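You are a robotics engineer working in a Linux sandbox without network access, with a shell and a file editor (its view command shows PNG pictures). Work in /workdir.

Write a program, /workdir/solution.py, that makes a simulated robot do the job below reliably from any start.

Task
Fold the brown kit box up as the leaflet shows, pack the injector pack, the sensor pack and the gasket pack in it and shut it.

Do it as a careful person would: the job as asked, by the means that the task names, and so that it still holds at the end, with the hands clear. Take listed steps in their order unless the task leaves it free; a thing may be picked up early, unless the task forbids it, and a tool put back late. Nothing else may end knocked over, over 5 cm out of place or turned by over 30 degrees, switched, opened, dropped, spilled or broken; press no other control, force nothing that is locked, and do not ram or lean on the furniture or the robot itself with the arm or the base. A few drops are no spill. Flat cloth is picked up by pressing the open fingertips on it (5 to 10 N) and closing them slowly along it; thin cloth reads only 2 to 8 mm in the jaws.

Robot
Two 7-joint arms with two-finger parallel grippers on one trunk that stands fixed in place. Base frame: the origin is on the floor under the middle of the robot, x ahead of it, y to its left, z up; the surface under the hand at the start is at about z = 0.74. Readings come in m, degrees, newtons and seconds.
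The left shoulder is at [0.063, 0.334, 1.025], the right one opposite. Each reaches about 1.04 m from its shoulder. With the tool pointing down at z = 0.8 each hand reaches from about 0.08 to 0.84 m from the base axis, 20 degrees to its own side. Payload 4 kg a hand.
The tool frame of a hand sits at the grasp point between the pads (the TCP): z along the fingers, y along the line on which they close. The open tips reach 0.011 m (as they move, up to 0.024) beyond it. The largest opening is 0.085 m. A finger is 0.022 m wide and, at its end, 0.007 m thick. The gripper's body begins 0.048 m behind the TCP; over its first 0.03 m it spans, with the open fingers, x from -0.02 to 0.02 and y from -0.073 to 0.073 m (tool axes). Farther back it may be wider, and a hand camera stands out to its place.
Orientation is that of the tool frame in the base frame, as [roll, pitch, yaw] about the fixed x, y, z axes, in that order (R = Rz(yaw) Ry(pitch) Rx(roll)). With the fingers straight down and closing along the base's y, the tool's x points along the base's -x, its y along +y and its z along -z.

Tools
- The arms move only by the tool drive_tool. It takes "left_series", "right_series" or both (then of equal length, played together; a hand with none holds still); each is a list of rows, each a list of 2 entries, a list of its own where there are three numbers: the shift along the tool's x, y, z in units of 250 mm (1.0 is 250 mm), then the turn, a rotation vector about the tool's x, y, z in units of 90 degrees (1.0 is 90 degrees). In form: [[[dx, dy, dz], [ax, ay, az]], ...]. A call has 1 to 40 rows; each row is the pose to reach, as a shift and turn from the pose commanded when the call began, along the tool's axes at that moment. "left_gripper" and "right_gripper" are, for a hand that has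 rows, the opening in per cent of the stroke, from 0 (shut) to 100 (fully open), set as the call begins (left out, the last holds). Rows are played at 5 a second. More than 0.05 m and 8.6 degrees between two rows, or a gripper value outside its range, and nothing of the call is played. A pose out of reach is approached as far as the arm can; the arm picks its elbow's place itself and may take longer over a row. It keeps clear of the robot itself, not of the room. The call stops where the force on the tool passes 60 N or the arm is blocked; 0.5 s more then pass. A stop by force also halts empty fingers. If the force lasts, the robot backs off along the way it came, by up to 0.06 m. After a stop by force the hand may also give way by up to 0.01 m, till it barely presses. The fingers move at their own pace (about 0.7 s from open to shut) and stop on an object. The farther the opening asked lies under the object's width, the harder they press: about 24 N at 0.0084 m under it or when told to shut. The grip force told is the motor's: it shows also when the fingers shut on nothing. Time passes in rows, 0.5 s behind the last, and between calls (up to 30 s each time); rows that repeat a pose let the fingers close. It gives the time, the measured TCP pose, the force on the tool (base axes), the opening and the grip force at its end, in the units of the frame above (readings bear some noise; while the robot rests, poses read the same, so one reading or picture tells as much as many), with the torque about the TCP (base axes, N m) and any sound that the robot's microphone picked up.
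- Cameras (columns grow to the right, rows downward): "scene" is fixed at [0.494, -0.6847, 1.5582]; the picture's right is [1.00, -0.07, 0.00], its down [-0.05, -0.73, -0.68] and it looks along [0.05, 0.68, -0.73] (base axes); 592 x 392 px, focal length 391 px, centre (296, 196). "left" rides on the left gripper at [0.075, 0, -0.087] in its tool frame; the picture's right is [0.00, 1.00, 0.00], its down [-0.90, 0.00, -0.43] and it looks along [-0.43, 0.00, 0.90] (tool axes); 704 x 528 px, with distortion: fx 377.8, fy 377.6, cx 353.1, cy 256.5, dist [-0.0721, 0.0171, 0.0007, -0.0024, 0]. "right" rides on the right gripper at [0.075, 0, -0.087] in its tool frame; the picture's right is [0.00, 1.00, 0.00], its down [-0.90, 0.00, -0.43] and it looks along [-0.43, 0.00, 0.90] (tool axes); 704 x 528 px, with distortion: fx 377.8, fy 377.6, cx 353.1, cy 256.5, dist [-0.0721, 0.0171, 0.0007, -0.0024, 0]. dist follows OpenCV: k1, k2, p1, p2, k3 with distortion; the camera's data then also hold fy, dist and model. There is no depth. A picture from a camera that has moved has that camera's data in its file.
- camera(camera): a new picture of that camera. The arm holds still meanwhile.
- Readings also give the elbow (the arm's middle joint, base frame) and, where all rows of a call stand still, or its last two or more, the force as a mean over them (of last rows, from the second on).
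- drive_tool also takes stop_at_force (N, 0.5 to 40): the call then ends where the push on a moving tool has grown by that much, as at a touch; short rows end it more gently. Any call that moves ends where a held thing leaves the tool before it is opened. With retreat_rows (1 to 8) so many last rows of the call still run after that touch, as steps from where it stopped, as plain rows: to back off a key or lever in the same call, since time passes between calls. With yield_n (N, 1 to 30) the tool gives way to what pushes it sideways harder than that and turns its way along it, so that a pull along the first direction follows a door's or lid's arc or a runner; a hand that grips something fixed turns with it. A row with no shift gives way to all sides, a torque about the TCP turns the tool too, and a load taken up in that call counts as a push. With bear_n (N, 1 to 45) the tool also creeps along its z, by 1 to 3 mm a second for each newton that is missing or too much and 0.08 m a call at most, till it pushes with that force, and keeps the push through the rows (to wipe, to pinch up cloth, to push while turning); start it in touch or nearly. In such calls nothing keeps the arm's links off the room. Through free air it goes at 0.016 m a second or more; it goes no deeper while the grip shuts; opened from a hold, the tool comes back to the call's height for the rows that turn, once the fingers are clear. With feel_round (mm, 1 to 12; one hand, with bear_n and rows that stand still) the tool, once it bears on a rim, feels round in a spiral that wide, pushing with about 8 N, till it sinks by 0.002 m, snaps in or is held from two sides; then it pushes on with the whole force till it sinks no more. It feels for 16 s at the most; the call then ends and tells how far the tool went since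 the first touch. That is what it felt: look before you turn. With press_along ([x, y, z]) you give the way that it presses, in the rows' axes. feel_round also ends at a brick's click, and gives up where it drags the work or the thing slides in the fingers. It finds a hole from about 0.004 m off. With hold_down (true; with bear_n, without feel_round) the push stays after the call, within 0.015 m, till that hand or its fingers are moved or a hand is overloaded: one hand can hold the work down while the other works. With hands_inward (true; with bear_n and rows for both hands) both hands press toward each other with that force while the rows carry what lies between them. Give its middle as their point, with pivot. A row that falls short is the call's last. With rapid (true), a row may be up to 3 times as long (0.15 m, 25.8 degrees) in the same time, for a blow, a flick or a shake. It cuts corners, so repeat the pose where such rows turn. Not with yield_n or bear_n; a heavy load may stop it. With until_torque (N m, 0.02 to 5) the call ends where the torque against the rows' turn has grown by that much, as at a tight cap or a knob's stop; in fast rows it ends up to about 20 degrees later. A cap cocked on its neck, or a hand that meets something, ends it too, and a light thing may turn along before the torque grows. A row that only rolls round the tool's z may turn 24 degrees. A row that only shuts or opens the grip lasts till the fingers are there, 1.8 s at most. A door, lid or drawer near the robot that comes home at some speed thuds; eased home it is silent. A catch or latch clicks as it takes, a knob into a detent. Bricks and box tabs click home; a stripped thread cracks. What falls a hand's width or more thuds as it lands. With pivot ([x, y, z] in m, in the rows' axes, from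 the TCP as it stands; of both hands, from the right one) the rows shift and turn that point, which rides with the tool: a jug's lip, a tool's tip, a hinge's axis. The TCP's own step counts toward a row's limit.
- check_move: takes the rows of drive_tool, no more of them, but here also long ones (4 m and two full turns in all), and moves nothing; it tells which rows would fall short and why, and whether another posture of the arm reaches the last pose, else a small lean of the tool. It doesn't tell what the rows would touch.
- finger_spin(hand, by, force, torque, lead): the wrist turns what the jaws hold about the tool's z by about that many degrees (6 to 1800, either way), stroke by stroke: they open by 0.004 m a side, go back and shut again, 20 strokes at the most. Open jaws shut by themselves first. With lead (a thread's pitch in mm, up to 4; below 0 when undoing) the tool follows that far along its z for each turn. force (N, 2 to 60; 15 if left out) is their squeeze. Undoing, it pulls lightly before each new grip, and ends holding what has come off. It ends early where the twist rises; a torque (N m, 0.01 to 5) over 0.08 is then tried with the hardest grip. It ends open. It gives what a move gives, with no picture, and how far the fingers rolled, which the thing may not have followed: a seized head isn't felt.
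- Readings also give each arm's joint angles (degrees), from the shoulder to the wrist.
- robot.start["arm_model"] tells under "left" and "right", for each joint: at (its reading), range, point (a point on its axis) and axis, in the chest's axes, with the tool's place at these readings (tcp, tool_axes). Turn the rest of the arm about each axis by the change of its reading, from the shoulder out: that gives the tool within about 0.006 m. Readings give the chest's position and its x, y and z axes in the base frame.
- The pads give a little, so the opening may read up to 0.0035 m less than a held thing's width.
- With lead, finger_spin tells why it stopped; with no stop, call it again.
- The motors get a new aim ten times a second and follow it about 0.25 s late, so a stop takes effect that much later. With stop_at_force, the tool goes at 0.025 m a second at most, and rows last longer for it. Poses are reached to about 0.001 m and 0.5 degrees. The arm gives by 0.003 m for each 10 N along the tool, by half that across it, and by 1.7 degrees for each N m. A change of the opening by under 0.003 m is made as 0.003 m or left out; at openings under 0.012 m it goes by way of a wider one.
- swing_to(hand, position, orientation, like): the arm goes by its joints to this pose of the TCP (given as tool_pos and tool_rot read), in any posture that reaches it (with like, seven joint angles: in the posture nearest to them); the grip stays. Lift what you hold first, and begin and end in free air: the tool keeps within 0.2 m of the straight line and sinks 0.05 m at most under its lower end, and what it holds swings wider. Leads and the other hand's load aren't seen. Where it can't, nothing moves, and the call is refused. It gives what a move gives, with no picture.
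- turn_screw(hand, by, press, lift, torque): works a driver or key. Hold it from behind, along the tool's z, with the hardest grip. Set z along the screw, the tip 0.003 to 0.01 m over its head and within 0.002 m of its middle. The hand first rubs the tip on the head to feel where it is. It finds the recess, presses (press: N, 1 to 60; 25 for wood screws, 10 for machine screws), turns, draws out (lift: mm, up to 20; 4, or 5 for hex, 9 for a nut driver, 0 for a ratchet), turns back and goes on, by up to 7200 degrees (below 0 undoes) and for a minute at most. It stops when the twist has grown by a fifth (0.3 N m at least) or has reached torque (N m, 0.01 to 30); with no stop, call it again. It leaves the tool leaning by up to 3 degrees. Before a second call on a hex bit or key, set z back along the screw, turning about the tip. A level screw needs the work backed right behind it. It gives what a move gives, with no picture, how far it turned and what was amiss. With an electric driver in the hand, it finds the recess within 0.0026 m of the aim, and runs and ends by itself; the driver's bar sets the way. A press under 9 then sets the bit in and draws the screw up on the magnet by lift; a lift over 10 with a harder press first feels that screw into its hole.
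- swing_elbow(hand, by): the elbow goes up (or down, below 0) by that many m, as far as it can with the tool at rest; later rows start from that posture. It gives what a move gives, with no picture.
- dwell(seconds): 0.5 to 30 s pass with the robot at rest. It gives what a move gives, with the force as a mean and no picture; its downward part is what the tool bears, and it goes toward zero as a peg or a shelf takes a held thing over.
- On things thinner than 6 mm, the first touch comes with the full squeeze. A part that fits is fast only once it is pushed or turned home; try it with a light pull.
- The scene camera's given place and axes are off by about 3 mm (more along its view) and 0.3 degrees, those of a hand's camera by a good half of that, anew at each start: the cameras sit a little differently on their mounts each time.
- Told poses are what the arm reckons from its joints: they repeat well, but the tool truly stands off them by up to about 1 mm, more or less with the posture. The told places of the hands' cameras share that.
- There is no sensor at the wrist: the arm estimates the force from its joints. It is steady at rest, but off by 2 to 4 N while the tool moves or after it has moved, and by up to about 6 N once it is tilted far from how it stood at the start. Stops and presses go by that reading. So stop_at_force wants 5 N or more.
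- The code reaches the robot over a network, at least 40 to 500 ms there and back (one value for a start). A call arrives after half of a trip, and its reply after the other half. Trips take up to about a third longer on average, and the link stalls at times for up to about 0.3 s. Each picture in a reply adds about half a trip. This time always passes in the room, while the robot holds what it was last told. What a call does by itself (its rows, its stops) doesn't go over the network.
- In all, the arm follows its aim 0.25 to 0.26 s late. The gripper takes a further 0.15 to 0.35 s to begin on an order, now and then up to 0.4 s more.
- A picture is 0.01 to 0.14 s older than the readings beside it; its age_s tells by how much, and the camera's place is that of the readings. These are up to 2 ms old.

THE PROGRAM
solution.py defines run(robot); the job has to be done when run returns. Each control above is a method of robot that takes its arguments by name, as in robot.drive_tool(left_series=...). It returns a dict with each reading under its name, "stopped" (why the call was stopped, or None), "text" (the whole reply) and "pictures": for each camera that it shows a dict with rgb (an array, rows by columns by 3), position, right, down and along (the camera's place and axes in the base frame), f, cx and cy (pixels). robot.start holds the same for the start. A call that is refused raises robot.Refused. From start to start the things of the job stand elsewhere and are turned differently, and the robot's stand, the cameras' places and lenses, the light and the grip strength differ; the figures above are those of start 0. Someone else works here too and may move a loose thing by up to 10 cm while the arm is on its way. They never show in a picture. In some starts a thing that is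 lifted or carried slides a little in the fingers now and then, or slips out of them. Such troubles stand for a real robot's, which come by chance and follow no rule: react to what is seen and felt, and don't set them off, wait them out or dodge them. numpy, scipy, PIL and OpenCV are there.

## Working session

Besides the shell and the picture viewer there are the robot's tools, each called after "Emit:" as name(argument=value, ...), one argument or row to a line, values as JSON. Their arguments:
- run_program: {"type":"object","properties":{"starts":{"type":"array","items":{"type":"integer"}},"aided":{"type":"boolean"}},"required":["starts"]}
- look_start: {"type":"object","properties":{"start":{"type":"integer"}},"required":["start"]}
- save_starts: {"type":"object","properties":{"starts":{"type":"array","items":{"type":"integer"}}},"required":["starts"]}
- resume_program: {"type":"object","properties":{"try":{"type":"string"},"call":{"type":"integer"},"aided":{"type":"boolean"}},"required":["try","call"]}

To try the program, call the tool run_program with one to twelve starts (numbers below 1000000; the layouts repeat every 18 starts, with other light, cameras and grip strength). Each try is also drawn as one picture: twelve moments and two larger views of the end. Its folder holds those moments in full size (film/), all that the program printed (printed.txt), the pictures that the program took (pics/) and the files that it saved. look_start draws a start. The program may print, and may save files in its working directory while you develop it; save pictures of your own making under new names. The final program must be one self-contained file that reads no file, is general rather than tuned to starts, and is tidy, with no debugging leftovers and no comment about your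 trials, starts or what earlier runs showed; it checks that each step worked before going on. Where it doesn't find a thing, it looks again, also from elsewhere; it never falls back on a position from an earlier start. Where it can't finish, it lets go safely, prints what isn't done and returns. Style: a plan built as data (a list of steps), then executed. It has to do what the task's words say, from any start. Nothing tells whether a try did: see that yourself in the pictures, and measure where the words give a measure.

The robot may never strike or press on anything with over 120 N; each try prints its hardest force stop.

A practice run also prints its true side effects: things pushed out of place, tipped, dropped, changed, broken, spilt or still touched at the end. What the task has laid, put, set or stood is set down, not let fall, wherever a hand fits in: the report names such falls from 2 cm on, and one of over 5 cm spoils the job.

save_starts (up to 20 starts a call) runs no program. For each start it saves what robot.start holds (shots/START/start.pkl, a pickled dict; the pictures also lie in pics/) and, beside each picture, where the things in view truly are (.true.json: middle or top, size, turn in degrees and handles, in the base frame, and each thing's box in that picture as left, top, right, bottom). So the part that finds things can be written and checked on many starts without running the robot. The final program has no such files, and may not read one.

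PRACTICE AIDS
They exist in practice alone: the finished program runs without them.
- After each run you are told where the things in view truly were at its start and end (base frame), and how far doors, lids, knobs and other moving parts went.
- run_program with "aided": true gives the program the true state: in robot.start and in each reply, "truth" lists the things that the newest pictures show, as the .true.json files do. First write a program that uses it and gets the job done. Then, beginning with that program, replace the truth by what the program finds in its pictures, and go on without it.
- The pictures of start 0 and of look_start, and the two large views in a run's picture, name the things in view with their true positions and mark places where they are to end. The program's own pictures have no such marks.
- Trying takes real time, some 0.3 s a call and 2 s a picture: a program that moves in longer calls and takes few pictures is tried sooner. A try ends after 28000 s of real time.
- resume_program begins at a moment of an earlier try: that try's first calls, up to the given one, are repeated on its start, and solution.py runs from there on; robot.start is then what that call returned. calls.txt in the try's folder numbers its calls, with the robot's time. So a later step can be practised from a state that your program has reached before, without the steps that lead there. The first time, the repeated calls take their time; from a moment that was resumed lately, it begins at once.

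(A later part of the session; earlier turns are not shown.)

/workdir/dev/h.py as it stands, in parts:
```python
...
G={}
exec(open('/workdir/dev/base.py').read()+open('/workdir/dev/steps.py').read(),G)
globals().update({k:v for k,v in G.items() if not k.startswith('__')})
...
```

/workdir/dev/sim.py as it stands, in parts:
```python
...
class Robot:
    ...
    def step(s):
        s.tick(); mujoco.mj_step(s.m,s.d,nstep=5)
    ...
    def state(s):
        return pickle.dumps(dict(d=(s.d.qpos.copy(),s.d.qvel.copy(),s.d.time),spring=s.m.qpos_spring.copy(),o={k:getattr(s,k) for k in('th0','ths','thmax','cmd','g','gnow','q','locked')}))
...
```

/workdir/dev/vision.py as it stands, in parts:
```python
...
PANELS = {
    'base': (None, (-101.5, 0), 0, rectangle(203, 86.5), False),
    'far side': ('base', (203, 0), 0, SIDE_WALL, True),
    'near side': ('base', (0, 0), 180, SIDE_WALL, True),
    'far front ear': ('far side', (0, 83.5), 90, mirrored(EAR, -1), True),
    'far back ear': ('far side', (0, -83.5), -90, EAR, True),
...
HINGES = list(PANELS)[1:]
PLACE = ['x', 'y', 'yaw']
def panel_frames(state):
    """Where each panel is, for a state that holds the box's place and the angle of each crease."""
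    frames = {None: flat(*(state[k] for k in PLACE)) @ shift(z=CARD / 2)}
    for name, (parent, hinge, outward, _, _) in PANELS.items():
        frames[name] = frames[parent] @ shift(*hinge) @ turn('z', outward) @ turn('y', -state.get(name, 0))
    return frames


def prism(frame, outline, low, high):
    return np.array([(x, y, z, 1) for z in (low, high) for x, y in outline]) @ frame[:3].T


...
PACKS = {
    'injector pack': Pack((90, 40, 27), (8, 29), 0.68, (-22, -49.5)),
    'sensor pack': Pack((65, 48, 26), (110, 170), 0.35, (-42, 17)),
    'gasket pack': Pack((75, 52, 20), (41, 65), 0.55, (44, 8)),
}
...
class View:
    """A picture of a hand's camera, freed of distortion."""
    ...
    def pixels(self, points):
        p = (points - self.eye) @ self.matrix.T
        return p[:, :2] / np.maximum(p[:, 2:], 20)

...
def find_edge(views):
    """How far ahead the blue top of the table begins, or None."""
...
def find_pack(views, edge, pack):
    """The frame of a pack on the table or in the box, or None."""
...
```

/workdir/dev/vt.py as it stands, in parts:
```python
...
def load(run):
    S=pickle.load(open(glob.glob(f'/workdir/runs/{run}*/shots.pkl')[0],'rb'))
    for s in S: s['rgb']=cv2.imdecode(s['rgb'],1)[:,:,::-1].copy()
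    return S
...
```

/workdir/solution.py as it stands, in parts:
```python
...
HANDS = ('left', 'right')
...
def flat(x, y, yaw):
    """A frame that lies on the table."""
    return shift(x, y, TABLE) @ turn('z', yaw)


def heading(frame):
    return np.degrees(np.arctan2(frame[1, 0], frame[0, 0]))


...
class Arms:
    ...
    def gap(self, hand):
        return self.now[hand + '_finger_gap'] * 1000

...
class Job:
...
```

```bash
cd /workdir && cat dev/old_steps.py
```

```text
# ---------------------------------------------------------------- the job

class Job:
    def __init__(self, robot):
        self.arms = Arms(robot)
        self.box = None
        self.edge = None

    def edge_in_box(self, v):
        """Where the table's front edge crosses the box's frame, at v along it."""
        return (self.edge - self.box[0, 3] - self.box[0, 1] * v) / self.box[0, 0]

    def pin(self, spot, height):
        """The shut hand with its lowest edge this high over the flat card. spot: u, v, lean, side, spin."""
        pose = hand_at(*spot[:2], CARD + height, *spot[2:])
        return self.box @ shift(z=abs(pose[2, 0]) * PAD + abs(pose[2, 1]) * 6.5) @ pose

    def slide(self, inset, y):
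        """Drags the flat blank with both hands, till it lies square with its middle inset from the table's edge."""
        arms = self.arms
        spots = {'left': 30, 'right': -230}

        def hands(frame, z):
            return {h: frame @ hand_at(10, v, z, side=10 * SIDE[h]) for h, v in spots.items()}

        arms.move({h: arms.route(h, p) for h, p in hands(self.box, 12).items()}, gaps={h: 0 for h in HANDS})
        goal = flat(self.edge + inset, y, 0)
        n = int(max(apart(self.box, goal)[0] / 15, apart(self.box, goal)[1] / 2.5)) + 1
        frames = [between(self.box, goal, t) for t in np.linspace(0, 1, n + 1)]
        path = [hands(frames[0], 3), hands(frames[0], 0.5)]
        for t, frame in zip(np.linspace(0, 1, n + 1), frames):
            path.append(hands(frame, 0.5))
            for h, v in spots.items():
                way = ((goal - self.box) @ [10, v, 0, 1])[:3]
                far = np.linalg.norm(way) + 1e-6
                path[-1][h] = shift(*(t * way / far * min(4 + 0.09 * far, 16, far))) @ path[-1][h]
        path += [path[-1]] + [{h: shift(z=z) @ p for h, p in path[-1].items()} for z in (4, 20)]
        arms.move({h: [p[h] for p in path] for h in HANDS})
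        self.box = goal

    def drag(self, inset, y):
        arms = self.arms
        def hand(frame, z):
            return frame @ hand_at(10, 0, z, gap=85)
        goal = flat(self.edge + inset, y, 0)
        arms.move({'right': arms.route('right', hand(self.box, 12))}, gaps={'right': 85})
        n = int(max(apart(self.box, goal)[0] / 15, apart(self.box, goal)[1] / 2.5)) + 1
        arms.move({'right': [hand(self.box, 3), hand(self.box, -1)] + [hand(between(self.box, goal, t), -1) for t in np.linspace(0, 1, n + 1)] + [hand(goal, z) for z in (-1, -1, 4, 20)]})
        self.mark('slid')
        self.box = goal

    def crease(self, hand, hinge, outward, length, angle, hold, pin, lean=(22, 22), side=0, spin=180, across=0, seesaw=False, depth=(17, 11), press=9, clear=25, start=0, firm=0, links=(), back=None):
        """Folds a flat panel over by angle. One hand pins the blank, the other gets under the panel's edge and follows its arc."""
        arms, other = self.arms, OTHER[hand]
        frame = self.box @ shift(*hinge, CARD / 2) @ turn('z', outward)
        point = (-PAD * cos(spin), -9 * sin(spin))

        def finger(a, inward=0.0, base=np.eye(4), tilt=0.0):
            now, deep = np.interp(a, (45, angle), lean), np.interp(a, (60, 110), depth)
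            panel, left = base, a
            for width, limit in links:
                panel, left = panel @ turn('y', -min(left, limit)) @ shift(width), max(0.0, left - limit)
            rim = panel @ turn('y', -left) @ np.array([length, 0, -CARD / 2, 1])
            slope = max(a + tilt, 90 - now)
            return frame @ hand_at(rim[0] - deep * cos(slope) - inward, across * np.interp(a, (25, 70), (0, 1)),
                                   rim[2] - deep * sin(slope), now, side, spin, point=point)

        if seesaw:
            pivot = self.edge_in_box(pin[1])

            def tipped(t):
                return shift(pivot) @ turn('y', -t) @ shift(-pivot)

            def hold_down(z, t=0.0):
                return self.box @ tipped(t) @ hand_at(min(pivot + 30, -25), pin[1], z, side=30 * SIDE[other], spin=90 * SIDE[hand], gap=85)

            def both(t):
                base = np.linalg.inv(frame) @ self.box @ tipped(t) @ np.linalg.inv(self.box) @ frame
                rise = (hinge[0] + length - pivot) * sin(10) - (hinge[0] - pivot) * sin(t)
                return np.degrees(np.arcsin(rise / length)) - t, base

            arms.move({other: arms.route(other, hold_down(18)) + [hold_down(8), hold_down(2)] + [hold_down(-2, t) for t in (0, 3.3, 6.7, 10)],
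                       hand: arms.route(hand, finger(0, -22, both(10)[1], 10))}, gaps={other: 85, hand: 0})
            tilts = np.linspace(10, 0, 8)
            path = [finger(0, -8, both(10)[1], 10)] + [finger(both(t)[0], 2, both(t)[1], t) for t in [10, *tilts]]
            arms.move({hand: path, other: [hold_down(-4, 10)] * 2 + [hold_down(-4, t) for t in tilts]})
            first = both(0)[0]
            path = []
        else:
            def hold_down(z):
                return self.pin(pin, z)

            arms.move({other: arms.route(other, hold_down(12)) + [hold_down(2), hold_down(-press / 2), hold_down(-press)],
                       hand: arms.route(hand, finger(start, -clear))}, gaps={other: 0, hand: 0})
            first = start
            path = [finger(start, -8), finger(start, 0)]
        self.mark('set')
        sweep = np.linspace(first, angle, int((angle - first) / min(9, 900 / length)) + 2)
        arms.move({hand: path + [finger(a, np.interp(a, (30, 70), (2.5, 0))) for a in sweep]})
        self.mark('folded')
        for _ in range(firm):
            lag = finger(angle)[:3, 3] - arms.pose(hand)[:3, 3]
            print('lag', lag)
            if np.linalg.norm(lag) > 1.2:
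                arms.move({hand: [shift(*lag) @ arms.aim[hand]]})
                self.mark('firm')
        if hold:
            arms.wait(hold)
        back = np.linspace(angle, back or 0.55 * angle - 15, 6)
        away = frame[:3, :3] @ [12, 0, 25]
        way = [finger(a) for a in back[1:]] + [shift(*away) @ finger(back[-1])]
        arms.move({hand: way + [shift(z=50) @ way[-1]], other: [arms.aim[other]] * 7 + [shift(z=20) @ arms.aim[other], arms.raised(other, 110)]})
        self.mark('left')

    def ears(self, ends, angle=155, rest=90, hold=3, side=89, start=-20):
        """Turns two diagonal ears in. Each hand grips one, so that they hold the box between them."""
        arms = self.arms

        def grip(hand, a, up=34):
            far, front = ends[hand], SIDE[hand]
            return (self.box @ shift(101.5 * far, 83.5 * front, CARD / 2) @ turn('y', (90 - side) * far) @ turn('z', a * far * front)
                    @ hand_at(0, 36 * front, up, spin=-90 * far * front))

        arms.move({h: arms.route(h, grip(h, start, 70)) + [grip(h, start)] for h in HANDS}, gaps={h: 44 for h in HANDS})
        self.mark('over')
        arms.move({}, gaps={h: 0 for h in HANDS})
        self.mark('shut'); print('gaps', arms.gap('left'), arms.gap('right'))
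        arms.move({h: [grip(h, a) for a in np.linspace(start, angle, 23)] for h in HANDS})
        self.mark('folded')
        arms.wait(hold)
        arms.move({h: [grip(h, a) for a in np.linspace(angle, rest, 9)] for h in HANDS})
        arms.move({h: [grip(h, rest)] * 3 + [grip(h, rest, 90)] for h in HANDS}, gaps={h: 22 for h in HANDS})
        self.mark('left')

    def astride(self, front, height, gap, off=0.0, lean=0.0):
        """The open hand over the front wall, the outer fingertip at this height of its outer face."""
        return (self.box @ shift(0, 86.5, CARD / 2) @ turn('x', front - 90)
                @ hand_at(0, CARD / 2 + off, height - CARD / 2, side=lean, gap=gap, point=(0, -gap / 2)))

    def roll(self, front=48, low=10):
        """Raises the front wall with one finger and rolls the inner wall over the ears with the other."""
        arms, astride = self.arms, self.astride
        spot = (10, -45, 0, -25, -90)
        arms.move({'right': arms.route('right', self.pin(spot, 12)) + [self.pin(spot, z) for z in (2, -4, -7)],
                   'left': arms.route('left', astride(front, 80, 46, 7, 15), 140) + [astride(front, 44, 46, 7, 15)]}, gaps={'left': 46, 'right': 0})
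        self.mark('set')
        arms.move({'left': [astride(a, 44, 46, np.interp(a, (front, front + 12), (7, -1)), 15) for a in np.linspace(front, 90, 8)]})
        self.mark('raise')
        arms.move({'left': [astride(90, 37, 46, 0, 12), astride(90, 31, 46, 0, 8)]})
        self.mark('down')
        arms.move({'left': [astride(90, z, 32, 0, 6) for z in (31, 30, 26, 22)]}, gaps={'left': 32})
        self.mark('32')
        arms.move({'left': [astride(90, z, 24, 0, 2) for z in (22, 21, 17, 14)]}, gaps={'left': 24})
        self.mark('24')
        pin = [self.pin(spot, -7)]
        arms.move({'left': [astride(90, low + 2, 22, 0, -2), astride(90, low, 22, 0, -4)], 'right': pin})
        arms.move({'left': [astride(90, low, 22, 0, -4)] * 3, 'right': pin}, gaps={'left': 0})
        self.mark('shut'); print(arms.gap('left'), arms.now['left_finger_force'])
        for _ in range(6):
            if arms.gap('left') < 10.5:
                break
            for lean in (6, -4):
                gap = arms.gap('left')
                arms.move({'left': [astride(90, low + 2, gap, 2, lean)] * 3, 'right': pin})
                self.mark('rock'); print(arms.gap('left'), arms.now['left_finger_force'], arms.now['left_moment'])
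        arms.move({'left': [astride(90, low + 2, 9)] * 2, 'right': pin})
        self.mark('mid')
        arms.wait(2)
        self.mark('wait')
        arms.move({'left': [astride(90, low + 2, 9)] * 4 + [astride(90, 70, 9)], 'right': pin * 6 + [shift(z=20) @ pin[0], arms.raised('right', 120)]}, gaps={'left': 24})
        self.mark('open')

    def seat(self):
        arms = self.arms

        def top(z):
            return self.box @ hand_at(0, 83.4, z, spin=90)

        arms.move({'left': arms.route('left', top(70), 90)}, gaps={'left': 0})
        for z in (54, 50, 46, 42):
            arms.move({'left': [top(z)] * 2})
            self.mark('press')
        arms.move({'left': [top(60), top(90)]})
        self.mark('left')

    def crack(self, lever=93, angle=50):
        """Breaks the back wall's crease from the side, close to it, so that the lid's crease stays stiff."""
        arms = self.arms
        spot = (0, -35, 0, 30, 90)

        def finger(a, inward):
            return self.box @ hand_at(-96.5 + 17 * sin(25) + inward, -86.5 - lever * cos(a), lever * sin(a) - 17 * cos(25), -25, point=(PAD, 0))

        arms.move({'left': arms.route('left', self.pin(spot, 12), 130) + [self.pin(spot, z) for z in (2, -5, -10)],
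                   'right': arms.route('right', finger(0, -25), 130)}, gaps={h: 0 for h in HANDS})
        self.mark('set')
        arms.move({'right': [finger(0, -8), finger(0, 0)] + [finger(a, 2.5) for a in np.linspace(0, angle, 8)]})
        self.mark('folded')
        arms.move({'right': [finger(a, 0) for a in np.linspace(angle, 5, 4)] + [finger(5, -25), shift(z=100) @ finger(5, -25)],
                   'left': [arms.aim['left']] * 5 + [shift(z=20) @ arms.aim['left'], arms.raised('left', 130)]})
        self.mark('left')

    def carry(self, inset, y):
        arms = self.arms
        goal = flat(self.edge + inset, y, 0)

        def grip(frame, z):
            return frame @ hand_at(0, 83.4, z)

        arms.move({'left': arms.route('left', grip(self.box, 70)) + [grip(self.box, 30)]}, gaps={'left': 32})
        arms.move({}, gaps={'left': 0})
        self.mark('held')
        arms.move({'left': [grip(goal, 30)]}, step=20)
        arms.move({'left': [grip(goal, 30)] * 3 + [grip(goal, 100)]}, gaps={'left': 32})
        self.box = goal
        self.mark('left')

    def pick(self, hand, place, size):
        arms = self.arms
        width = size[1]

        def grip(z):
            return place @ hand_at(0, 0, z, gap=width)

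        low = max(7.0, size[2] - 17)
        arms.move({hand: arms.route(hand, grip(70), 200) + [grip(low)]}, gaps={hand: width + 22})
        arms.move({hand: [grip(low)] * 3}, gaps={hand: width - 6})
        self.mark('held'); print(arms.gap(hand), arms.now[hand + '_finger_force'])
        arms.move({hand: [grip(low + 20)]})
        arms.wait(1)
        self.mark('up'); print(arms.gap(hand), arms.now[hand + '_finger_force'], arms.now[hand + '_wrist_force'])
        return low

    def put(self, hand, spot, size, low, height):
        arms = self.arms
        width = size[1]

        def grip(z):
            return self.box @ hand_at(*spot, CARD + low + z, gap=width)

        arms.move({hand: arms.route(hand, grip(66), height) + [grip(8), grip(0)]})
        self.mark('down')
        arms.move({hand: [grip(0)] * 3 + [grip(10), grip(80)]}, gaps={hand: width + 7})
        self.mark('left')

    def firm(self, poses, rounds=2):
        """Corrects the hands' aims by what the arms give under load."""
        arms = self.arms
        for _ in range(rounds):
            lags = {h: p[:3, 3] - arms.pose(h)[:3, 3] for h, p in poses.items()}
            print('lags', lags)
            if max(map(np.linalg.norm, lags.values())) > 1.2:
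                arms.move({h: [shift(*lag) @ arms.aim[h]] for h, lag in lags.items()})

    def lid_finger(self, back, lid, lever, off=0.0, lean=35):
        """The right fingertips on the outside of the lid, this far from the lid's own crease."""
        a = back + lid
        v = 86.5 + 53.2 * cos(back) + lever * cos(a) + (CARD / 2 + off) * sin(a)
        z = CARD / 2 + 53.2 * sin(back) + lever * sin(a) - (CARD / 2 + off) * cos(a)
        return self.box @ turn('z', -90) @ hand_at(v, 0, z, lean, point=(-PAD, 0))

    def flap_finger(self, rise, flap, off=0.0, lever=27):
        """The left fingertips on the tuck flap, with the lid this many degrees above level."""
        slope = rise - flap
        v = -86.5 + 163.3 * cos(rise) + lever * cos(slope) - (CARD / 2 + off) * sin(slope)
        z = 54.5 + 163.3 * sin(rise) + lever * sin(slope) + (CARD / 2 + off) * cos(slope)
        return self.box @ turn('z', 90) @ hand_at(v, 0, z, 25, point=(-PAD, 0))

    def wall_finger(self, sign, off, z, gap=0):
        """Fingertips against the outside of the front (1) or back (-1) wall."""
        return self.box @ turn('z', 90 * sign) @ hand_at(87.8 + off, 0, z, 30, gap=gap, point=(-PAD, 0))

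    def raise_back(self):
        arms, lid, wall = self.arms, self.lid_finger, self.wall_finger
        arms.move({'left': arms.route('left', wall(1, 10, 36, 60)) + [wall(1, 0.5, 36, 60)],
                   'right': arms.route('right', lid(5.5, 0, 225, lean=45), 200)}, gaps={'left': 60, 'right': 0})
        self.mark('set')
        arms.move({'right': [lid(a, 0, x, lean=45) for a, x in ((5.5, 170), (9, 167), (12, 160))]
                            + [lid(a, 0, 148, lean=45) for a in np.linspace(16, 70, 8)] + [lid(70, 0, x, lean=45) for x in (110, 70, 35)]})
        self.mark('70')
        arms.move({'right': [lid(a, 0, 35, lean=l) for a, l in zip(np.linspace(70, 90, 4), np.linspace(45, 35, 4))]})
        self.mark('90')

    def stand_back(self):
        arms, lid, wall = self.arms, self.lid_finger, self.wall_finger
        self.raise_back()
        self.firm({'right': lid(90, 0, 35)})
        self.mark('firm')
        arms.wait(2)
        arms.move({'right': [lid(75, 0, 35, lean=45), lid(60, 0, 70, lean=45), lid(50, 0, 140, lean=45), lid(20, 0, 150, lean=45), lid(15, 0, 235, lean=45)]})
        arms.move({'right': [arms.raised('right', 200)], 'left': [wall(1, 10, 36, 60), wall(1, 20, 130, 60)]})
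        self.mark('left')

    def close(self, rise=27, rest=58, tuck=106):
        arms = self.arms
        lid, flap, wall = self.lid_finger, self.flap_finger, self.wall_finger
        self.raise_back()
        for a in (20, 40, 63):
            arms.move({'right': [lid(90, b, 35) for b in np.linspace(a - 20, a, 4)]})
            self.mark('lid')
        self.firm({'right': lid(90, 63, 35)})
        self.mark('lid')

    def close2(self, rise=27, rest=58, tuck=106):
        arms = self.arms
        lid, flap, wall = self.lid_finger, self.flap_finger, self.wall_finger
        arms.move({'left': [wall(1, 45, 36), shift(z=90) @ wall(1, 45, 36), flap(rise, rest, 40), flap(rise, rest, 8), flap(rise, rest, -4)]}, gaps={'left': 0})
        self.mark('flap')
        arms.move({'right': [lid(90, 90 - rise, 35, 12), wall(-1, 30, 80), wall(-1, 30, 42), wall(-1, 2, 42)]})
        self.mark('back')
        steps = np.linspace(0, 1, 7)
        arms.move({'left': [flap(rise - 2, rest + t * (tuck - rest), -4) for t in steps], 'right': [wall(-1, 2 - 6 * t, 42) for t in steps]})
        self.mark('push')
        self.firm({'left': flap(rise - 2, tuck), 'right': wall(-1, 0, 42)})
        self.mark('firm')
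        lag = arms.aim['left'] @ np.linalg.inv(flap(rise - 2, tuck))
        arms.move({'left': [lag @ flap(a, tuck) for a in np.linspace(rise - 2, 13.5, 6)]})
        self.mark('in')
        arms.move({'left': [flap(13.5, tuck, 5), flap(13.5, tuck, 25)], 'right': [wall(-1, 0, 42)]})
        self.mark('off')

        def press(a, off=0.0):
            return self.box @ shift(0, -86.5, 54.5) @ turn('x', a) @ hand_at(0, 145, CARD / 2 + off, spin=90)

        arms.move({'left': [shift(z=60) @ arms.aim['left'], press(15, 25)] + [press(a) for a in np.linspace(15, -2, 7)]})
        self.mark('shut')
        arms.move({'left': [press(-2, -5)]})
        self.mark('shut')
        arms.wait(3)
        arms.move({'left': [press(0, 3), press(0, 80)], 'right': [wall(-1, 10, 42), wall(-1, 20, 130)]})
        self.mark('left')
        arms.wait(15)
        self.mark('wait')
```

View /workdir/start0/pics/000_scene.png

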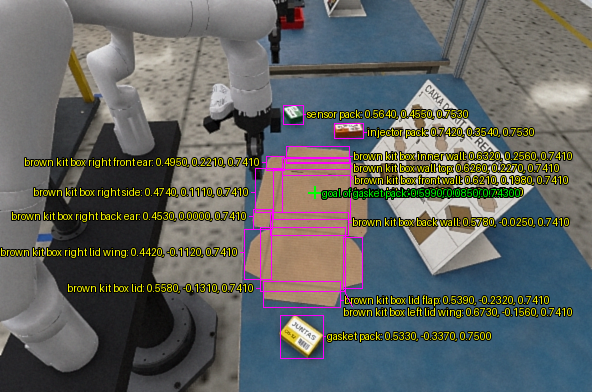

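```bash
cd /workdir && ls runs/033*/ runs/033*/film runs/033*/pics | head -80; cat dev/kin.py; python3 - <<'E'
import json,glob
f=sorted(glob.glob('shots/10/pics/*scene*.true.json'))
print(f)
d=json.load(open(f[0]))
for t in (d if isinstance(d,list) else d.get('things',d)): print(t)
E
```

```text
runs/033_start10/:
calls.txt
film
film.png
pics
printed.txt
shots.pkl
solution.py

runs/033_start10/film:
00_271s.png
01_285s.png
02_303s.png
03_309s.png
04_352s.png
05_382s.png
06_385s.png
07_390s.png
08_396s.png
09_400s.png
10_405s.png
11_430s.png

runs/033_start10/pics:
147_left.json
147_left.png
148_right.json
148_right.png
150_left.json
150_left.png
151_right.json
151_right.png
153_scene.json
153_scene.png
155_scene.json
155_scene.png
157_scene.json
157_scene.png
159_left.json
159_left.png
160_right.json
160_right.png
167_scene.json
167_scene.png
169_scene.json
169_scene.png
171_scene.json
171_scene.png
173_scene.json
173_scene.png
177_scene.json
177_scene.png
179_left.json
179_left.png
180_right.json
180_right.png
182_left.json
182_left.png
187_left.json
187_left.png
191_left.json
191_left.png
193_left.json
193_left.png
198_left.json
198_left.png
202_left.json
202_left.png
204_right.json
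204_right.png
209_right.json
209_right.png
212_right.json
212_right.png
215_left.json
215_left.png
216_right.json
216_right.png
218_scene.json
218_scene.png
import numpy as np, pickle
from scipy.spatial.transform import Rotation as Rot
def rodr(a,t):
    K=np.array([[0,-a[2],a[1]],[a[2],0,-a[0]],[-a[1],a[0],0]]); return np.eye(3)+np.sin(t)*K+(1-np.cos(t))*K@K
class Arm:
    def __init__(s,start,h):
        m=start['arm_model'][h]; c=np.array(start['chest position'])
        s.q0=np.array(m['at']); s.rng=np.array(m['range']); s.pt=(np.array(m['point'])+c)*1000
        s.ax=np.array(m['axis']); s.ax/=np.linalg.norm(s.ax,axis=1)[:,None]
        s.tcp=(np.array(m['tcp'])+c)*1000; s.R0=Rot.from_matrix(np.array(m['tool_axes']).T).as_matrix(); s.side=1 if h=='left' else -1
    def fk(s,q):
        R=np.eye(3); t=np.zeros(3); P=[];A=[]
        for i in range(7):
            P.append(R@s.pt[i]+t); A.append(R@s.ax[i])
            Ri=rodr(s.ax[i],np.radians(q[i]-s.q0[i])); t=t+R@(s.pt[i]-Ri@s.pt[i]); R=R@Ri
        return R@s.tcp+t,R@s.R0,np.array(P),np.array(A)
    def ik(s,p,R,q,it=60,null=0.3):
        q=np.array(q,float); mid=s.rng.mean(1); half=(s.rng[:,1]-s.rng[:,0])/2
        for k in range(it):
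            p1,R1,P,A=s.fk(q)
            e=np.r_[(p-p1)/300,Rot.from_matrix(R@R1.T).as_rotvec()]
            if np.abs(e).max()<3e-4 and k>0: break
            J=np.vstack([np.cross(A,p1-P).T/300,A.T])
            Ji=J.T@np.linalg.inv(J@J.T+1e-4*np.eye(6))
            x=(q-mid)/half; g=-x**7*null
            ez=np.cross(A[:3],P[3]-P[:3])@np.array([0,0.3*s.side,1])/400
            g[:3]+=0.1*ez*null
            dq=Ji@e+((np.eye(7)-Ji@J)@g if k<it//2 else 0)
            dq*=min(1,0.3/np.abs(dq).max())
            q=np.clip(q+np.degrees(dq),s.rng[:,0],s.rng[:,1])
        return q,np.linalg.norm(e[:3])*300,np.degrees(np.linalg.norm(e[3:]))
['shots/10/pics/000_scene.true.json']
{'name': 'brown kit box', 'centre': [0.569, 0.06, 0.741], 'size': [0.203, 0.173, 0.003], 'yaw': -177.0, 'tilt': 0, 'foot_top_z': [0.74, 0.743], 'box': [240, 173, 320, 218]}
{'name': 'injector pack', 'centre': [0.703, 0.377, 0.753], 'size': [0.09, 0.04, 0.027], 'yaw': 29.0, 'tilt': 0, 'foot_top_z': [0.74, 0.767], 'box': [294, 123, 322, 142]}
{'name': 'brown kit box inside', 'top': [0.569, 0.058, 0.743], 'size': [0.176, 0.136], 'yaw': -177.0}
{'name': 'sensor pack', 'centre': [0.554, 0.41, 0.753], 'size': [0.065, 0.048, 0.026], 'yaw': -2.0, 'tilt': 0, 'foot_top_z': [0.74, 0.766], 'box': [255, 124, 275, 137]}
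{'name': 'gasket pack', 'centre': [0.678, -0.412, 0.75], 'size': [0.075, 0.052, 0.02], 'yaw': -141.0, 'tilt': 0, 'foot_top_z': [0.74, 0.76], 'box': [333, 314, 379, 361]}
{'name': 'brown kit box inner wall', 'centre': [0.56, 0.232, 0.741], 'handles': [[0.559, 0.25, 0.741]], 'moves': 'turns', 'axis': [1.0, 0.05, 0.0], 'pivot': [0.561, 0.206, 0.741], 'now': -0.0, 'shut_open': [90.0, 0.0], 'box': [240, 153, 302, 168]}
{'name': 'brown kit box wall top', 'centre': [0.562, 0.203, 0.741], 'moves': 'turns', 'axis': [1.0, 0.05, 0.0], 'pivot': [0.562, 0.199, 0.741], 'now': -0.0, 'shut_open': [90.0, 0.0], 'box': [240, 162, 303, 169]}
{'name': 'brown kit box front wall', 'centre': [0.563, 0.173, 0.741], 'moves': 'turns', 'axis': [1.0, 0.05, 0.0], 'pivot': [0.564, 0.146, 0.741], 'now': -0.0, 'shut_open': [90.0, 0.0], 'box': [239, 163, 307, 179]}
{'name': 'brown kit box right front ear', 'centre': [0.435, 0.166, 0.741], 'handles': [[0.438, 0.189, 0.741]], 'moves': 'turns', 'axis': [1.0, 0.05, 0.0], 'pivot': [0.436, 0.137, 0.741], 'now': -0.0, 'shut_open': [90.0, 0.0], 'box': [223, 169, 239, 182]}
{'name': 'brown kit box right lid wing', 'centre': [0.462, -0.17, 0.741], 'handles': [[0.446, -0.183, 0.741]], 'moves': 'turns', 'axis': [-0.05, 1.0, 0.0], 'pivot': [0.483, -0.166, 0.741], 'now': 0.0, 'shut_open': [90.0, 0.0], 'box': [231, 233, 253, 280]}
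{'name': 'brown kit box right back ear', 'centre': [0.446, -0.059, 0.741], 'handles': [[0.452, -0.081, 0.741]], 'moves': 'turns', 'axis': [-1.0, -0.05, 0.0], 'pivot': [0.444, -0.029, 0.741], 'now': 0.0, 'shut_open': [90.0, 0.0], 'box': [225, 217, 245, 235]}
{'name': 'brown kit box left front ear', 'centre': [0.691, 0.179, 0.741], 'handles': [[0.679, 0.201, 0.741]], 'moves': 'turns', 'axis': [1.0, 0.05, 0.0], 'pivot': [0.693, 0.149, 0.741], 'now': -0.0, 'shut_open': [90.0, 0.0], 'box': [304, 161, 323, 173]}
{'name': 'brown kit box lid', 'centre': [0.58, -0.161, 0.741], 'moves': 'turns', 'axis': [-1.0, -0.05, 0.0], 'pivot': [0.575, -0.079, 0.741], 'now': 0.0, 'shut_open': [90.0, 0.0], 'box': [247, 222, 338, 282]}
{'name': 'brown kit box back wall', 'centre': [0.574, -0.053, 0.741], 'moves': 'turns', 'axis': [-1.0, -0.05, 0.0], 'pivot': [0.573, -0.027, 0.741], 'now': -0.0, 'shut_open': [90.0, 0.0], 'box': [245, 209, 324, 232]}
{'name': 'brown kit box lid flap', 'centre': [0.585, -0.264, 0.741], 'handles': [[0.585, -0.279, 0.741]], 'moves': 'turns', 'axis': [-1.0, -0.05, 0.0], 'pivot': [0.584, -0.242, 0.741], 'now': 0.0, 'shut_open': [90.0, 0.0], 'box': [256, 270, 336, 298]}
{'name': 'brown kit box right side', 'centre': [0.441, 0.054, 0.741], 'moves': 'turns', 'axis': [-0.05, 1.0, 0.0], 'pivot': [0.467, 0.055, 0.741], 'now': 0.0, 'shut_open': [90.0, 0.0], 'box': [222, 180, 244, 220]}
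```

```bash
cd /workdir && cat > dev/dbg.py <<'E'


# ======== development only ========
import pickle, time as _time, traceback, builtins
np.set_printoptions(precision=1, suppress=True, linewidth=220)
_LOG = open('log.txt', 'w', buffering=1)
_S = dict(T={}, vis={}, shots=[], calls=0, job=None)
def log(*a): builtins.print(*a, file=_LOG)
def print(*a): builtins.print(*a); log('>>', *a)
def _nm(t): return t['name'].replace('brown kit box', '').strip().replace('left', 'far').replace('right', 'near').replace('lid wing', 'wing').replace('lid flap', 'flap')
def _short(k): return {'far wing': 'FWG', 'near wing': 'NWG'}.get(k) or ''.join(w[0] for w in k.split()).upper()
def _take(r):
    _S['vis'] = {_nm(t): t for t in r.get('truth', [])}; _S['T'].update(_S['vis'])
def _true_box():
    t = _S['T'].get('')
    if not t: return None
    c = np.array(t['centre']) * 1000
    return flat(c[0], c[1], t['yaw'] % 360 - 180)
class _Robot:
    def __init__(s, r): s.r = r; s.start = r.start; s.Refused = r.Refused; _take(r.start)
    def __getattr__(s, name):
        def call(**kw):
            _S['calls'] += 1
            try: r = getattr(s.r, name)(**kw)
            except s.r.Refused as e:
                log(f'  !! refused {name}: {e}'); raise
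            _take(r)
            if name == 'camera':
                p = r['pictures'][kw['camera']]
                j = _S['job']
                _S['shots'].append(dict(p, rgb=None, call=_S['calls'], truth=r.get('truth'), hand=kw['camera'], state=dict(j.state), edge=j.edge, locked=set(j.locked)))
                _S['shots'][-1]['rgb'] = cv2.imencode('.png', p['rgb'][:, :, ::-1])[1]
                with open('shots.pkl', 'ab') as f: pickle.dump(_S['shots'][-1], f)
                _S['shots'][-1]['rgb'] = None
            else:
                for l in r['text'].split('\n'):
                    if l.strip() and not any(k in l for k in ('mean force', 'time:', '_tool_', '_wrist_', '_moment', '_finger_', '_joint a', '_elbow', 'chest', 'stops so far', 'joints allow')): log(f'  ! #{_S["calls"]}', l[:260])
            return r
        return call
def _mark(s, tag):
    n = s.arms.now; b = _true_box(); B = s.box[:3, :3].T if 'x' in s.state else np.eye(3)
    where = f'box {(np.linalg.inv(s.box) @ b)[:2, 3]} {heading(b) - heading(s.box):.1f} tilt {_S["T"][""]["tilt"]}' if b is not None and 'x' in s.state else ''
    log(f'  {tag:6s} #{_S["calls"]} t={n["time"]:.0f}', ' '.join(f'{_short(k)}={t["now"]:.0f}' for k, t in sorted(_S['vis'].items()) if abs(t.get('now', 0)) > 1), where,
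        *[f'{h[0]}{np.round(B @ n[h + "_wrist_force"]).astype(int)}g{s.arms.gap(h):.1f}' for h in HANDS])
Job.mark = _mark
def _wrap(name, after):
    old = getattr(Job, name)
    def new(s, *a, **k):
        r = old(s, *a, **k); after(s, r, *a, **k); return r
    setattr(Job, name, new)
_find_box = find_box
def find_box(views, edge, state, scanned=(), refined=()):
    t0 = _time.process_time(); r = _find_box(views, edge, state, scanned, refined); T = _S['T']; b = _true_box()
    V = {}
    for sh in _S['shots'][-len(views):]: V.update({_nm(t): t for t in sh['truth'] or []})
    if r is None: log(f'  fit    #{_S["calls"]} NONE', 'true', None if b is None else (b[:2, 3], heading(b)))
    else: log(f'  fit    #{_S["calls"]} t={_S["job"].arms.now["time"]:.0f} {r["fit"]:.2f} at ({r["x"] - edge:.0f},{r["y"]:.0f},{r["yaw"]:.1f})', '' if b is None else f'err ({r["x"] - b[0, 3]:.1f},{r["y"] - b[1, 3]:.1f},{r["yaw"] - heading(b):.1f})',
        ' '.join(f'{_short(k)}={r[k]:.0f}' + (f'/{V[k]["now"]:.0f}' if k in V else '') for k in HINGES if abs(r[k]) > 3 or abs(V.get(k, {}).get('now', 0)) > 3), f'[{_time.process_time() - t0:.1f}s]')
    return r
def _packs(s, r, names=PACKS):
    out = []
    for n in r:
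        f = s.packs[n]; t = _S['T'].get(n)
        out.append(f'{n[:3]} {f[:2, 3]}' + (f' e{f[:2, 3] - np.array(t["centre"][:2]) * 1000} {(heading(f) - t["yaw"] + 90) % 180 - 90:.0f}' if t else ''))
    if out: log('  packs ', ' | '.join(out))
_wrap('note_packs', _packs)
_carry_out = Job.carry_out
def _co(s, step):
    log(f'== {step.title} #{_S["calls"]} t={s.arms.now["time"]:.0f} edge={s.edge}'); _S['job'] = s
    pickle.dump(dict(state=s.state, locked=s.locked, edge=s.edge, packs=s.packs), open(f'at_{_S["calls"]}_{PLAN.index(step)}.pkl', 'wb')) if 0 else None
    log('   STATE', repr(dict(state={k: round(float(v), 1) for k, v in s.state.items()}, locked=sorted(s.locked), edge=s.edge and float(s.edge), packs={k: [round(float(v), 1) for v in (*f[:2, 3], heading(f))] for k, f in s.packs.items()})))
    _carry_out(s, step)
Job.carry_out = _co
_run = run
RESUME = None
def run(robot):
    global PLAN
    if RESUME:
        first, saved, call = RESUME
        _S['calls'] = call
        init = Job.__init__
        def again(s, r):
            init(s, r); s.state = saved['state']; s.locked = set(saved['locked']); s.edge = saved['edge']; s.packs = {k: flat(*v) for k, v in saved['packs'].items()}
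        Job.__init__ = again
        PLAN = PLAN[[s.title for s in PLAN].index(first):]
    if LAST: PLAN = PLAN[:[s.title for s in PLAN].index(LAST) + 1]
    try: _run(_Robot(robot))
    except Exception:
        log(traceback.format_exc()); raise
LAST = None
E
cat > dev/mk.py <<'E'
"""mk.py [last=TITLE] [resume=RUN:TITLE]  builds solution.py with the logging harness; mk.py final builds it without."""
import sys,re,glob
src=''.join(open(f'/workdir/dev/{n}.py').read() for n in ('base','vision','steps','plan'))
a=dict(x.split('=',1) for x in sys.argv[1:] if '=' in x)
if 'final' in sys.argv:
    src=re.sub(r'\n *def (mark|note)\(self(, tag)?\):\n *pass\n','',src)
    src=re.sub(r'^ *self\.(mark\(.*\)|note\(\))\n','',src,flags=re.M)
else:
    src+=open('/workdir/dev/dbg.py').read()
    if 'last' in a: src+=f'LAST = {a["last"]!r}\n'
    if 'resume' in a:
        run,title=a['resume'].split(':'); d=glob.glob(f'/workdir/runs/{run}*')[0]
        L=open(d+'/log.txt').read().split('\n'); i=[k for k,l in enumerate(L) if l.startswith('== '+title)][0]
        full=re.match(r'== (.*) #(\d+)',L[i]); call=int(full.group(2))
        src+=f'RESUME = ({full.group(1)!r}, {L[i+1].split("STATE ")[1]}, {call})\n'
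        print('resume',d.split('/')[-1],'call',call)
compile(src,'solution.py','exec')
open('/workdir/solution.py','w').write(src)
print(len(src.split('\n')),'lines')
E
python3 dev/mk.py; head -5 runs/033*/calls.txt; python3 -m pyflakes solution.py 2>&1 | head
```

```text
1060 lines
1 8.7 s swing_to
2 17.1 s swing_to
3 18.9 s drive_tool
4 18.9 s camera
5 19.1 s camera
python3.13: No module named pyflakes
```

```bash
cd /workdir && cat > dev/vt.py <<'E'
import pickle,time,sys,glob
exec(open('/workdir/dev/base.py').read()); exec(open('/workdir/dev/vision.py').read())
np.set_printoptions(precision=1,suppress=True,linewidth=200)
def nm(t): return t['name'].replace('brown kit box','').strip().replace('left','far').replace('right','near').replace('lid wing','wing').replace('lid flap','flap')
def short(k): return {'far wing': 'FWG', 'near wing': 'NWG'}.get(k) or ''.join(w[0] for w in k.split()).upper()
def load(run):
    f=open(glob.glob(f'/workdir/runs/{run}*/shots.pkl')[0],'rb'); S=[]
    try:
        while True:
            s=pickle.load(f); S+=s if isinstance(s,list) else [s]
    except EOFError: pass
    for s in S: s['rgb']=cv2.imdecode(s['rgb'],1)[:,:,::-1].copy()
    return S
def tstate(ts,st=None):
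    st=dict(st or {h:0.0 for h in HINGES})
    for t in ts:
        n=nm(t)
        if n=='': st.update(x=t['centre'][0]*1000,y=t['centre'][1]*1000,yaw=t['yaw']%360-180)
        elif 'now' in t: st[n]=t['now']
    return st
def und(p):
    lens = np.array([[p['f'], 0, p['cx']], [0, p.get('fy', p['f']), p['cy']], [0, 0, 1]])
    return cv2.undistort(p['rgb'], lens, np.array(p.get('dist', np.zeros(5)), float))
def draw(p,st,z=1):
    v=View(p); im=cv2.resize(und(p)[:,:,::-1],None,fx=z,fy=z,interpolation=cv2.INTER_CUBIC)
    im=(255*(im/255)**0.8).astype(np.uint8)
    if st:
      F=panel_frames(st)
      for n,pp in PANELS.items():
        q=v.pixels(prism(F[n],pp[3],0,0)[:len(pp[3])])
        cv2.polylines(im,[np.int32(((q+.5)*z-.5)*16)],True,(0,0,255),1,cv2.LINE_AA,4)
    return im
E
cat > /tmp/t2.py <<'E'
exec(open('/workdir/dev/vt.py').read())
for run in ('019','030','033'):
  S=[s for s in load(run) if s['hand']!='scene']; st=None
  i=0
  while i+1<len(S):
    if not(S[i]['hand']=='left' and S[i+1]['hand']=='right'): i+=1; continue
    st=tstate(S[i]['truth']+S[i+1]['truth'],st)
    V=[View(s) for s in S[i:i+2]]
    names=[h for h in HINGES if abs(st[h])>3]
    rng=np.random.default_rng(i); s0={k:v+(rng.normal()*(1 if k=='yaw' else 4) if k in names+PLACE else 0) for k,v in st.items()}
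    t=time.time(); e=find_edge(V); r=find_box(V,352,s0,names[:0],names)
    print(run,i,f'{time.time()-t:.1f}s edge',e,r and f'fit {r["fit"]:.2f} '+' '.join(f'{short(k)}{r[k]-st[k]:+.1f}' for k in PLACE+names))
    T={t['name']:t for t in S[i]['truth']+S[i+1]['truth']}
    for n,p in PACKS.items():
        f=find_pack(V,352,p)
        if f is not None or n in T: print('    ',n, None if f is None else (f[:2,3]-np.array(T[n]['centre'][:2])*1000 if n in T else f[:2,3],round((heading(f)-T.get(n,{'yaw':0})['yaw']+90)%180-90,1)))
    i+=2
E
python3 /tmp/t2.py
```

```text
019 0 0.3s edge 352.0 fit 0.91 X-0.5 Y-1.2 Y-0.3
     injector pack None
     sensor pack (array([ 1. , -3.1]), np.float64(0.8))
     gasket pack None
019 2 0.3s edge 352.0 fit 0.85 X+1.2 Y-0.9 Y+0.2
     injector pack None
     sensor pack (array([ 0.1, -2.1]), np.float64(-0.1))
     gasket pack None
019 4 0.7s edge 352.0 fit 0.83 X+0.2 Y-0.6 Y+0.1 FS+0.2 FFE+0.1 FBE-0.3
     injector pack None
     sensor pack (array([ 0.3, -1.8]), np.float64(0.4))
     gasket pack None
019 6 0.7s edge 352.0 fit 0.83 X+1.1 Y-0.3 Y-0.0 FS+1.2 FFE+1.5 FBE+0.2 FWG+1.9
     injector pack None
     sensor pack (array([ 0.5, -2.2]), np.float64(0.6))
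     gasket pack None
019 8 0.7s edge 352.0 fit 0.83 X+0.2 Y-0.8 Y+0.5 FS-0.5 FFE-0.5 FBE-0.1 FWG+1.4
     injector pack None
     sensor pack (array([ 0.6, -2. ]), np.float64(0.4))
     gasket pack None
019 10 1.0s edge 352.0 fit 0.73 X-0.1 Y-0.3 Y+0.5 FS-0.1 FFE-0.7 FBE-0.4 NFE-5.6 NBE-3.7 FWG+1.5
     injector pack None
     sensor pack (array([ 1.2, -1.8]), np.float64(0.4))
     gasket pack None
019 12 1.1s edge 352.0 fit 0.76 X+1.6 Y-0.1 Y+0.3 FS+0.6 FFE+0.5 FBE+0.1 NFE+2.5 NBE+10.5 FWG+1.9 NWG-0.2
     injector pack None
     sensor pack (array([ 1.2, -2. ]), np.float64(0.1))
     gasket pack None
019 14 1.4s edge 354.0 fit 0.75 X+1.0 Y-0.4 Y-0.3 FS+0.6 FFE+0.5 FBE+2.0 NFE+19.4 NBE+19.6 FWG+1.3 NWG+1.1
     injector pack None
     sensor pack (array([ 0.5, -2.2]), np.float64(0.2))
     gasket pack None
019 16 1.1s edge 354.0 fit 0.72 X+0.7 Y-0.5 Y-0.3 FS+0.6 FFE+3.2 FBE+2.0 NFE+19.1 NBE-9.5 FWG+1.1 NWG+0.1
     injector pack None
     sensor pack (array([ 1. , -1.7]), np.float64(0.2))
     gasket pack None
019 18 1.2s edge 354.0 fit 0.71 X-0.0 Y-1.1 Y+0.1 FS+0.5 FFE+2.3 FBE+2.7 NFE+17.6 NBE-9.1 FWG+0.9 NWG+2.4
     injector pack None
     sensor pack (array([-0.1, -2.3]), np.float64(1.0))
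     gasket pack None
019 20 1.3s edge 354.0 fit 0.60 X+0.1 Y-0.7 Y-0.5 FS+0.4 FFE+3.2 FBE+2.1 NFE+17.5 NBE-9.2 FWG+1.0 NWG+2.0
     injector pack None
     sensor pack (array([-0.2, -2.8]), np.float64(0.1))
     gasket pack None
019 22 1.5s edge 354.0 fit 0.61 X+0.8 Y+1.2 Y-0.6 FS+0.7 FFE+7.4 FBE-1.9 NFE+19.9 NBE-9.5 WT+3.3 FWG+1.1 NWG+2.3
     injector pack None
     sensor pack (array([ 0.3, -2.1]), np.float64(1.6))
     gasket pack None
030 0 0.9s edge 352.0 fit 0.68 X+0.8 Y-1.3 Y+0.4 FS+1.3 NS-0.5 FFE+2.1 FBE+3.4 NFE+1.2 NBE+5.9 FWG+3.7
     injector pack None
     sensor pack (array([-0.3, -2.2]), np.float64(0.2))
     gasket pack None
030 4 2.5s edge 354.0 fit 0.65 X-4.0 Y-5.5 Y+1.3 FS-2.3 NS+3.8 FFE+27.0 FBE+7.9 NFE-2.8 NBE-15.5 FW-3.2 WT+3.6 IW-6.4 L+1.5 FWG-0.1 NWG+1.9 F+9.0
     injector pack None
     sensor pack (array([ 0.5, -1.9]), np.float64(1.3))
     gasket pack None
030 6 2.1s edge 352.0 fit 0.87 X+1.5 Y-0.3 Y+0.0 FS+1.2 NS-1.1 FFE+13.8 FBE+2.2 NFE+28.1 NBE+1.4 FW+0.1 WT+6.0 IW+1.2 L+0.5 FWG+1.7 NWG+0.6 F+1.3
     injector pack None
     sensor pack (array([ 0.8, -2.4]), np.float64(0.9))
     gasket pack None
030 13 1.8s edge 356.0 fit 0.69 X+11.6 Y+6.1 Y-0.5 FS+8.0 NS-10.6 FFE+3.8 FBE-0.4 NFE+11.3 NBE-3.3 FW+7.3 WT+0.1 IW-2.1 L+6.1 FWG+1.7 NWG-4.2 F-1.0
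     injector pack (array([ 0.6, -0.9]), np.float64(0.6))
     sensor pack (array([-4.9, -0.3]), np.float64(0.0))
     gasket pack None
030 17 2.5s edge 352.0 fit 0.84 X+1.4 Y-0.6 Y-0.0 FS+0.7 NS-0.8 FFE+18.8 FBE+2.8 NFE+24.6 NBE+2.3 FW-0.2 WT-6.5 IW-0.9 L+1.3 FWG+1.4 NWG+1.5 F+2.1
     injector pack (array([-2.4,  0.5]), np.float64(1.7))
     sensor pack (array([-2.6, -3. ]), np.float64(-0.1))
     gasket pack (array([ 1.1, -3.2]), np.float64(0.7))
030 19 3.8s edge 352.0 fit 0.85 X-0.8 Y-0.1 Y-0.2 FS-1.2 NS+1.8 FFE+26.1 FBE+15.2 NFE+39.6 NBE+16.7 FW+1.1 WT+0.8 IW+2.5 L+18.3 FWG-3.9 NWG-25.5 F+10.4
     injector pack (array([-1. , -2.3]), np.float64(0.6))
     sensor pack (array([-3.7, -0.9]), np.float64(-1.8))
     gasket pack (array([-1. , -0.5]), np.float64(0.1))
033 0 1.5s edge 354.0 None
     injector pack None
     sensor pack (array([ 0.6, -2.2]), np.float64(0.7))
     gasket pack None
033 2 2.9s edge 354.0 fit 0.62 X+1.8 Y-12.3 Y-0.4 FS+2.0 NS+1.2 FFE-14.7 FBE-2.4 NBE+36.9 FW-14.1 WT+12.7 IW+7.1 FWG+2.3 NWG-26.2 F-18.1
     injector pack None
     sensor pack (array([ 0.3, -1.6]), np.float64(0.8))
     gasket pack None
033 4 1.7s edge 352.0 fit 0.76 X-1.3 Y-2.2 Y+0.3 FS-1.4 NS+3.1 FFE+12.7 FBE+4.3 NBE+4.3 FW-0.9 WT+7.2 IW+0.6 BW-0.4 FWG+0.7 NWG-0.3 F+4.5
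     injector pack None
     sensor pack (array([ 0.8, -2.7]), np.float64(0.3))
     gasket pack None
033 11 2.1s edge 354.0 fit 0.75 X-2.3 Y-2.0 Y+0.5 FS+6.7 NS+4.7 FFE+12.4 FBE-2.0 NBE+5.3 FW-2.1 WT+2.3 IW-0.2 BW-5.0 FWG-7.4 NWG-5.4 F-0.4
     injector pack (array([-1. , -0.8]), np.float64(0.7))
     sensor pack (array([-5.3, -0.1]), np.float64(0.7))
     gasket pack (array([-0. , -0.4]), np.float64(-0.1))
033 15 1.3s edge 352.0 fit 0.73 X-2.2 Y-0.1 Y+0.5 FS-2.4 NS+5.3 FFE-1.4 FBE+1.9 NBE+0.8 FW-0.1 WT-2.8 IW+4.1 BW+0.6 FWG+0.5 NWG+1.9 F+3.2
     injector pack (array([-3.5,  0.9]), np.float64(1.0))
     sensor pack (array([-3.1, -3.6]), np.float64(4.1))
     gasket pack (array([ 0.4, -3.4]), np.float64(0.2))
033 17 1.4s edge 352.0 fit 0.74 X+1.4 Y-0.6 Y+0.1 FS+2.1 NS+0.6 FFE+17.3 FBE-2.0 NBE-1.6 FW-0.3 WT-3.2 IW-3.5 BW+0.9 L-1.7 FWG-9.9 NWG+2.9 F-8.1
     injector pack None
     sensor pack None
     gasket pack None
```

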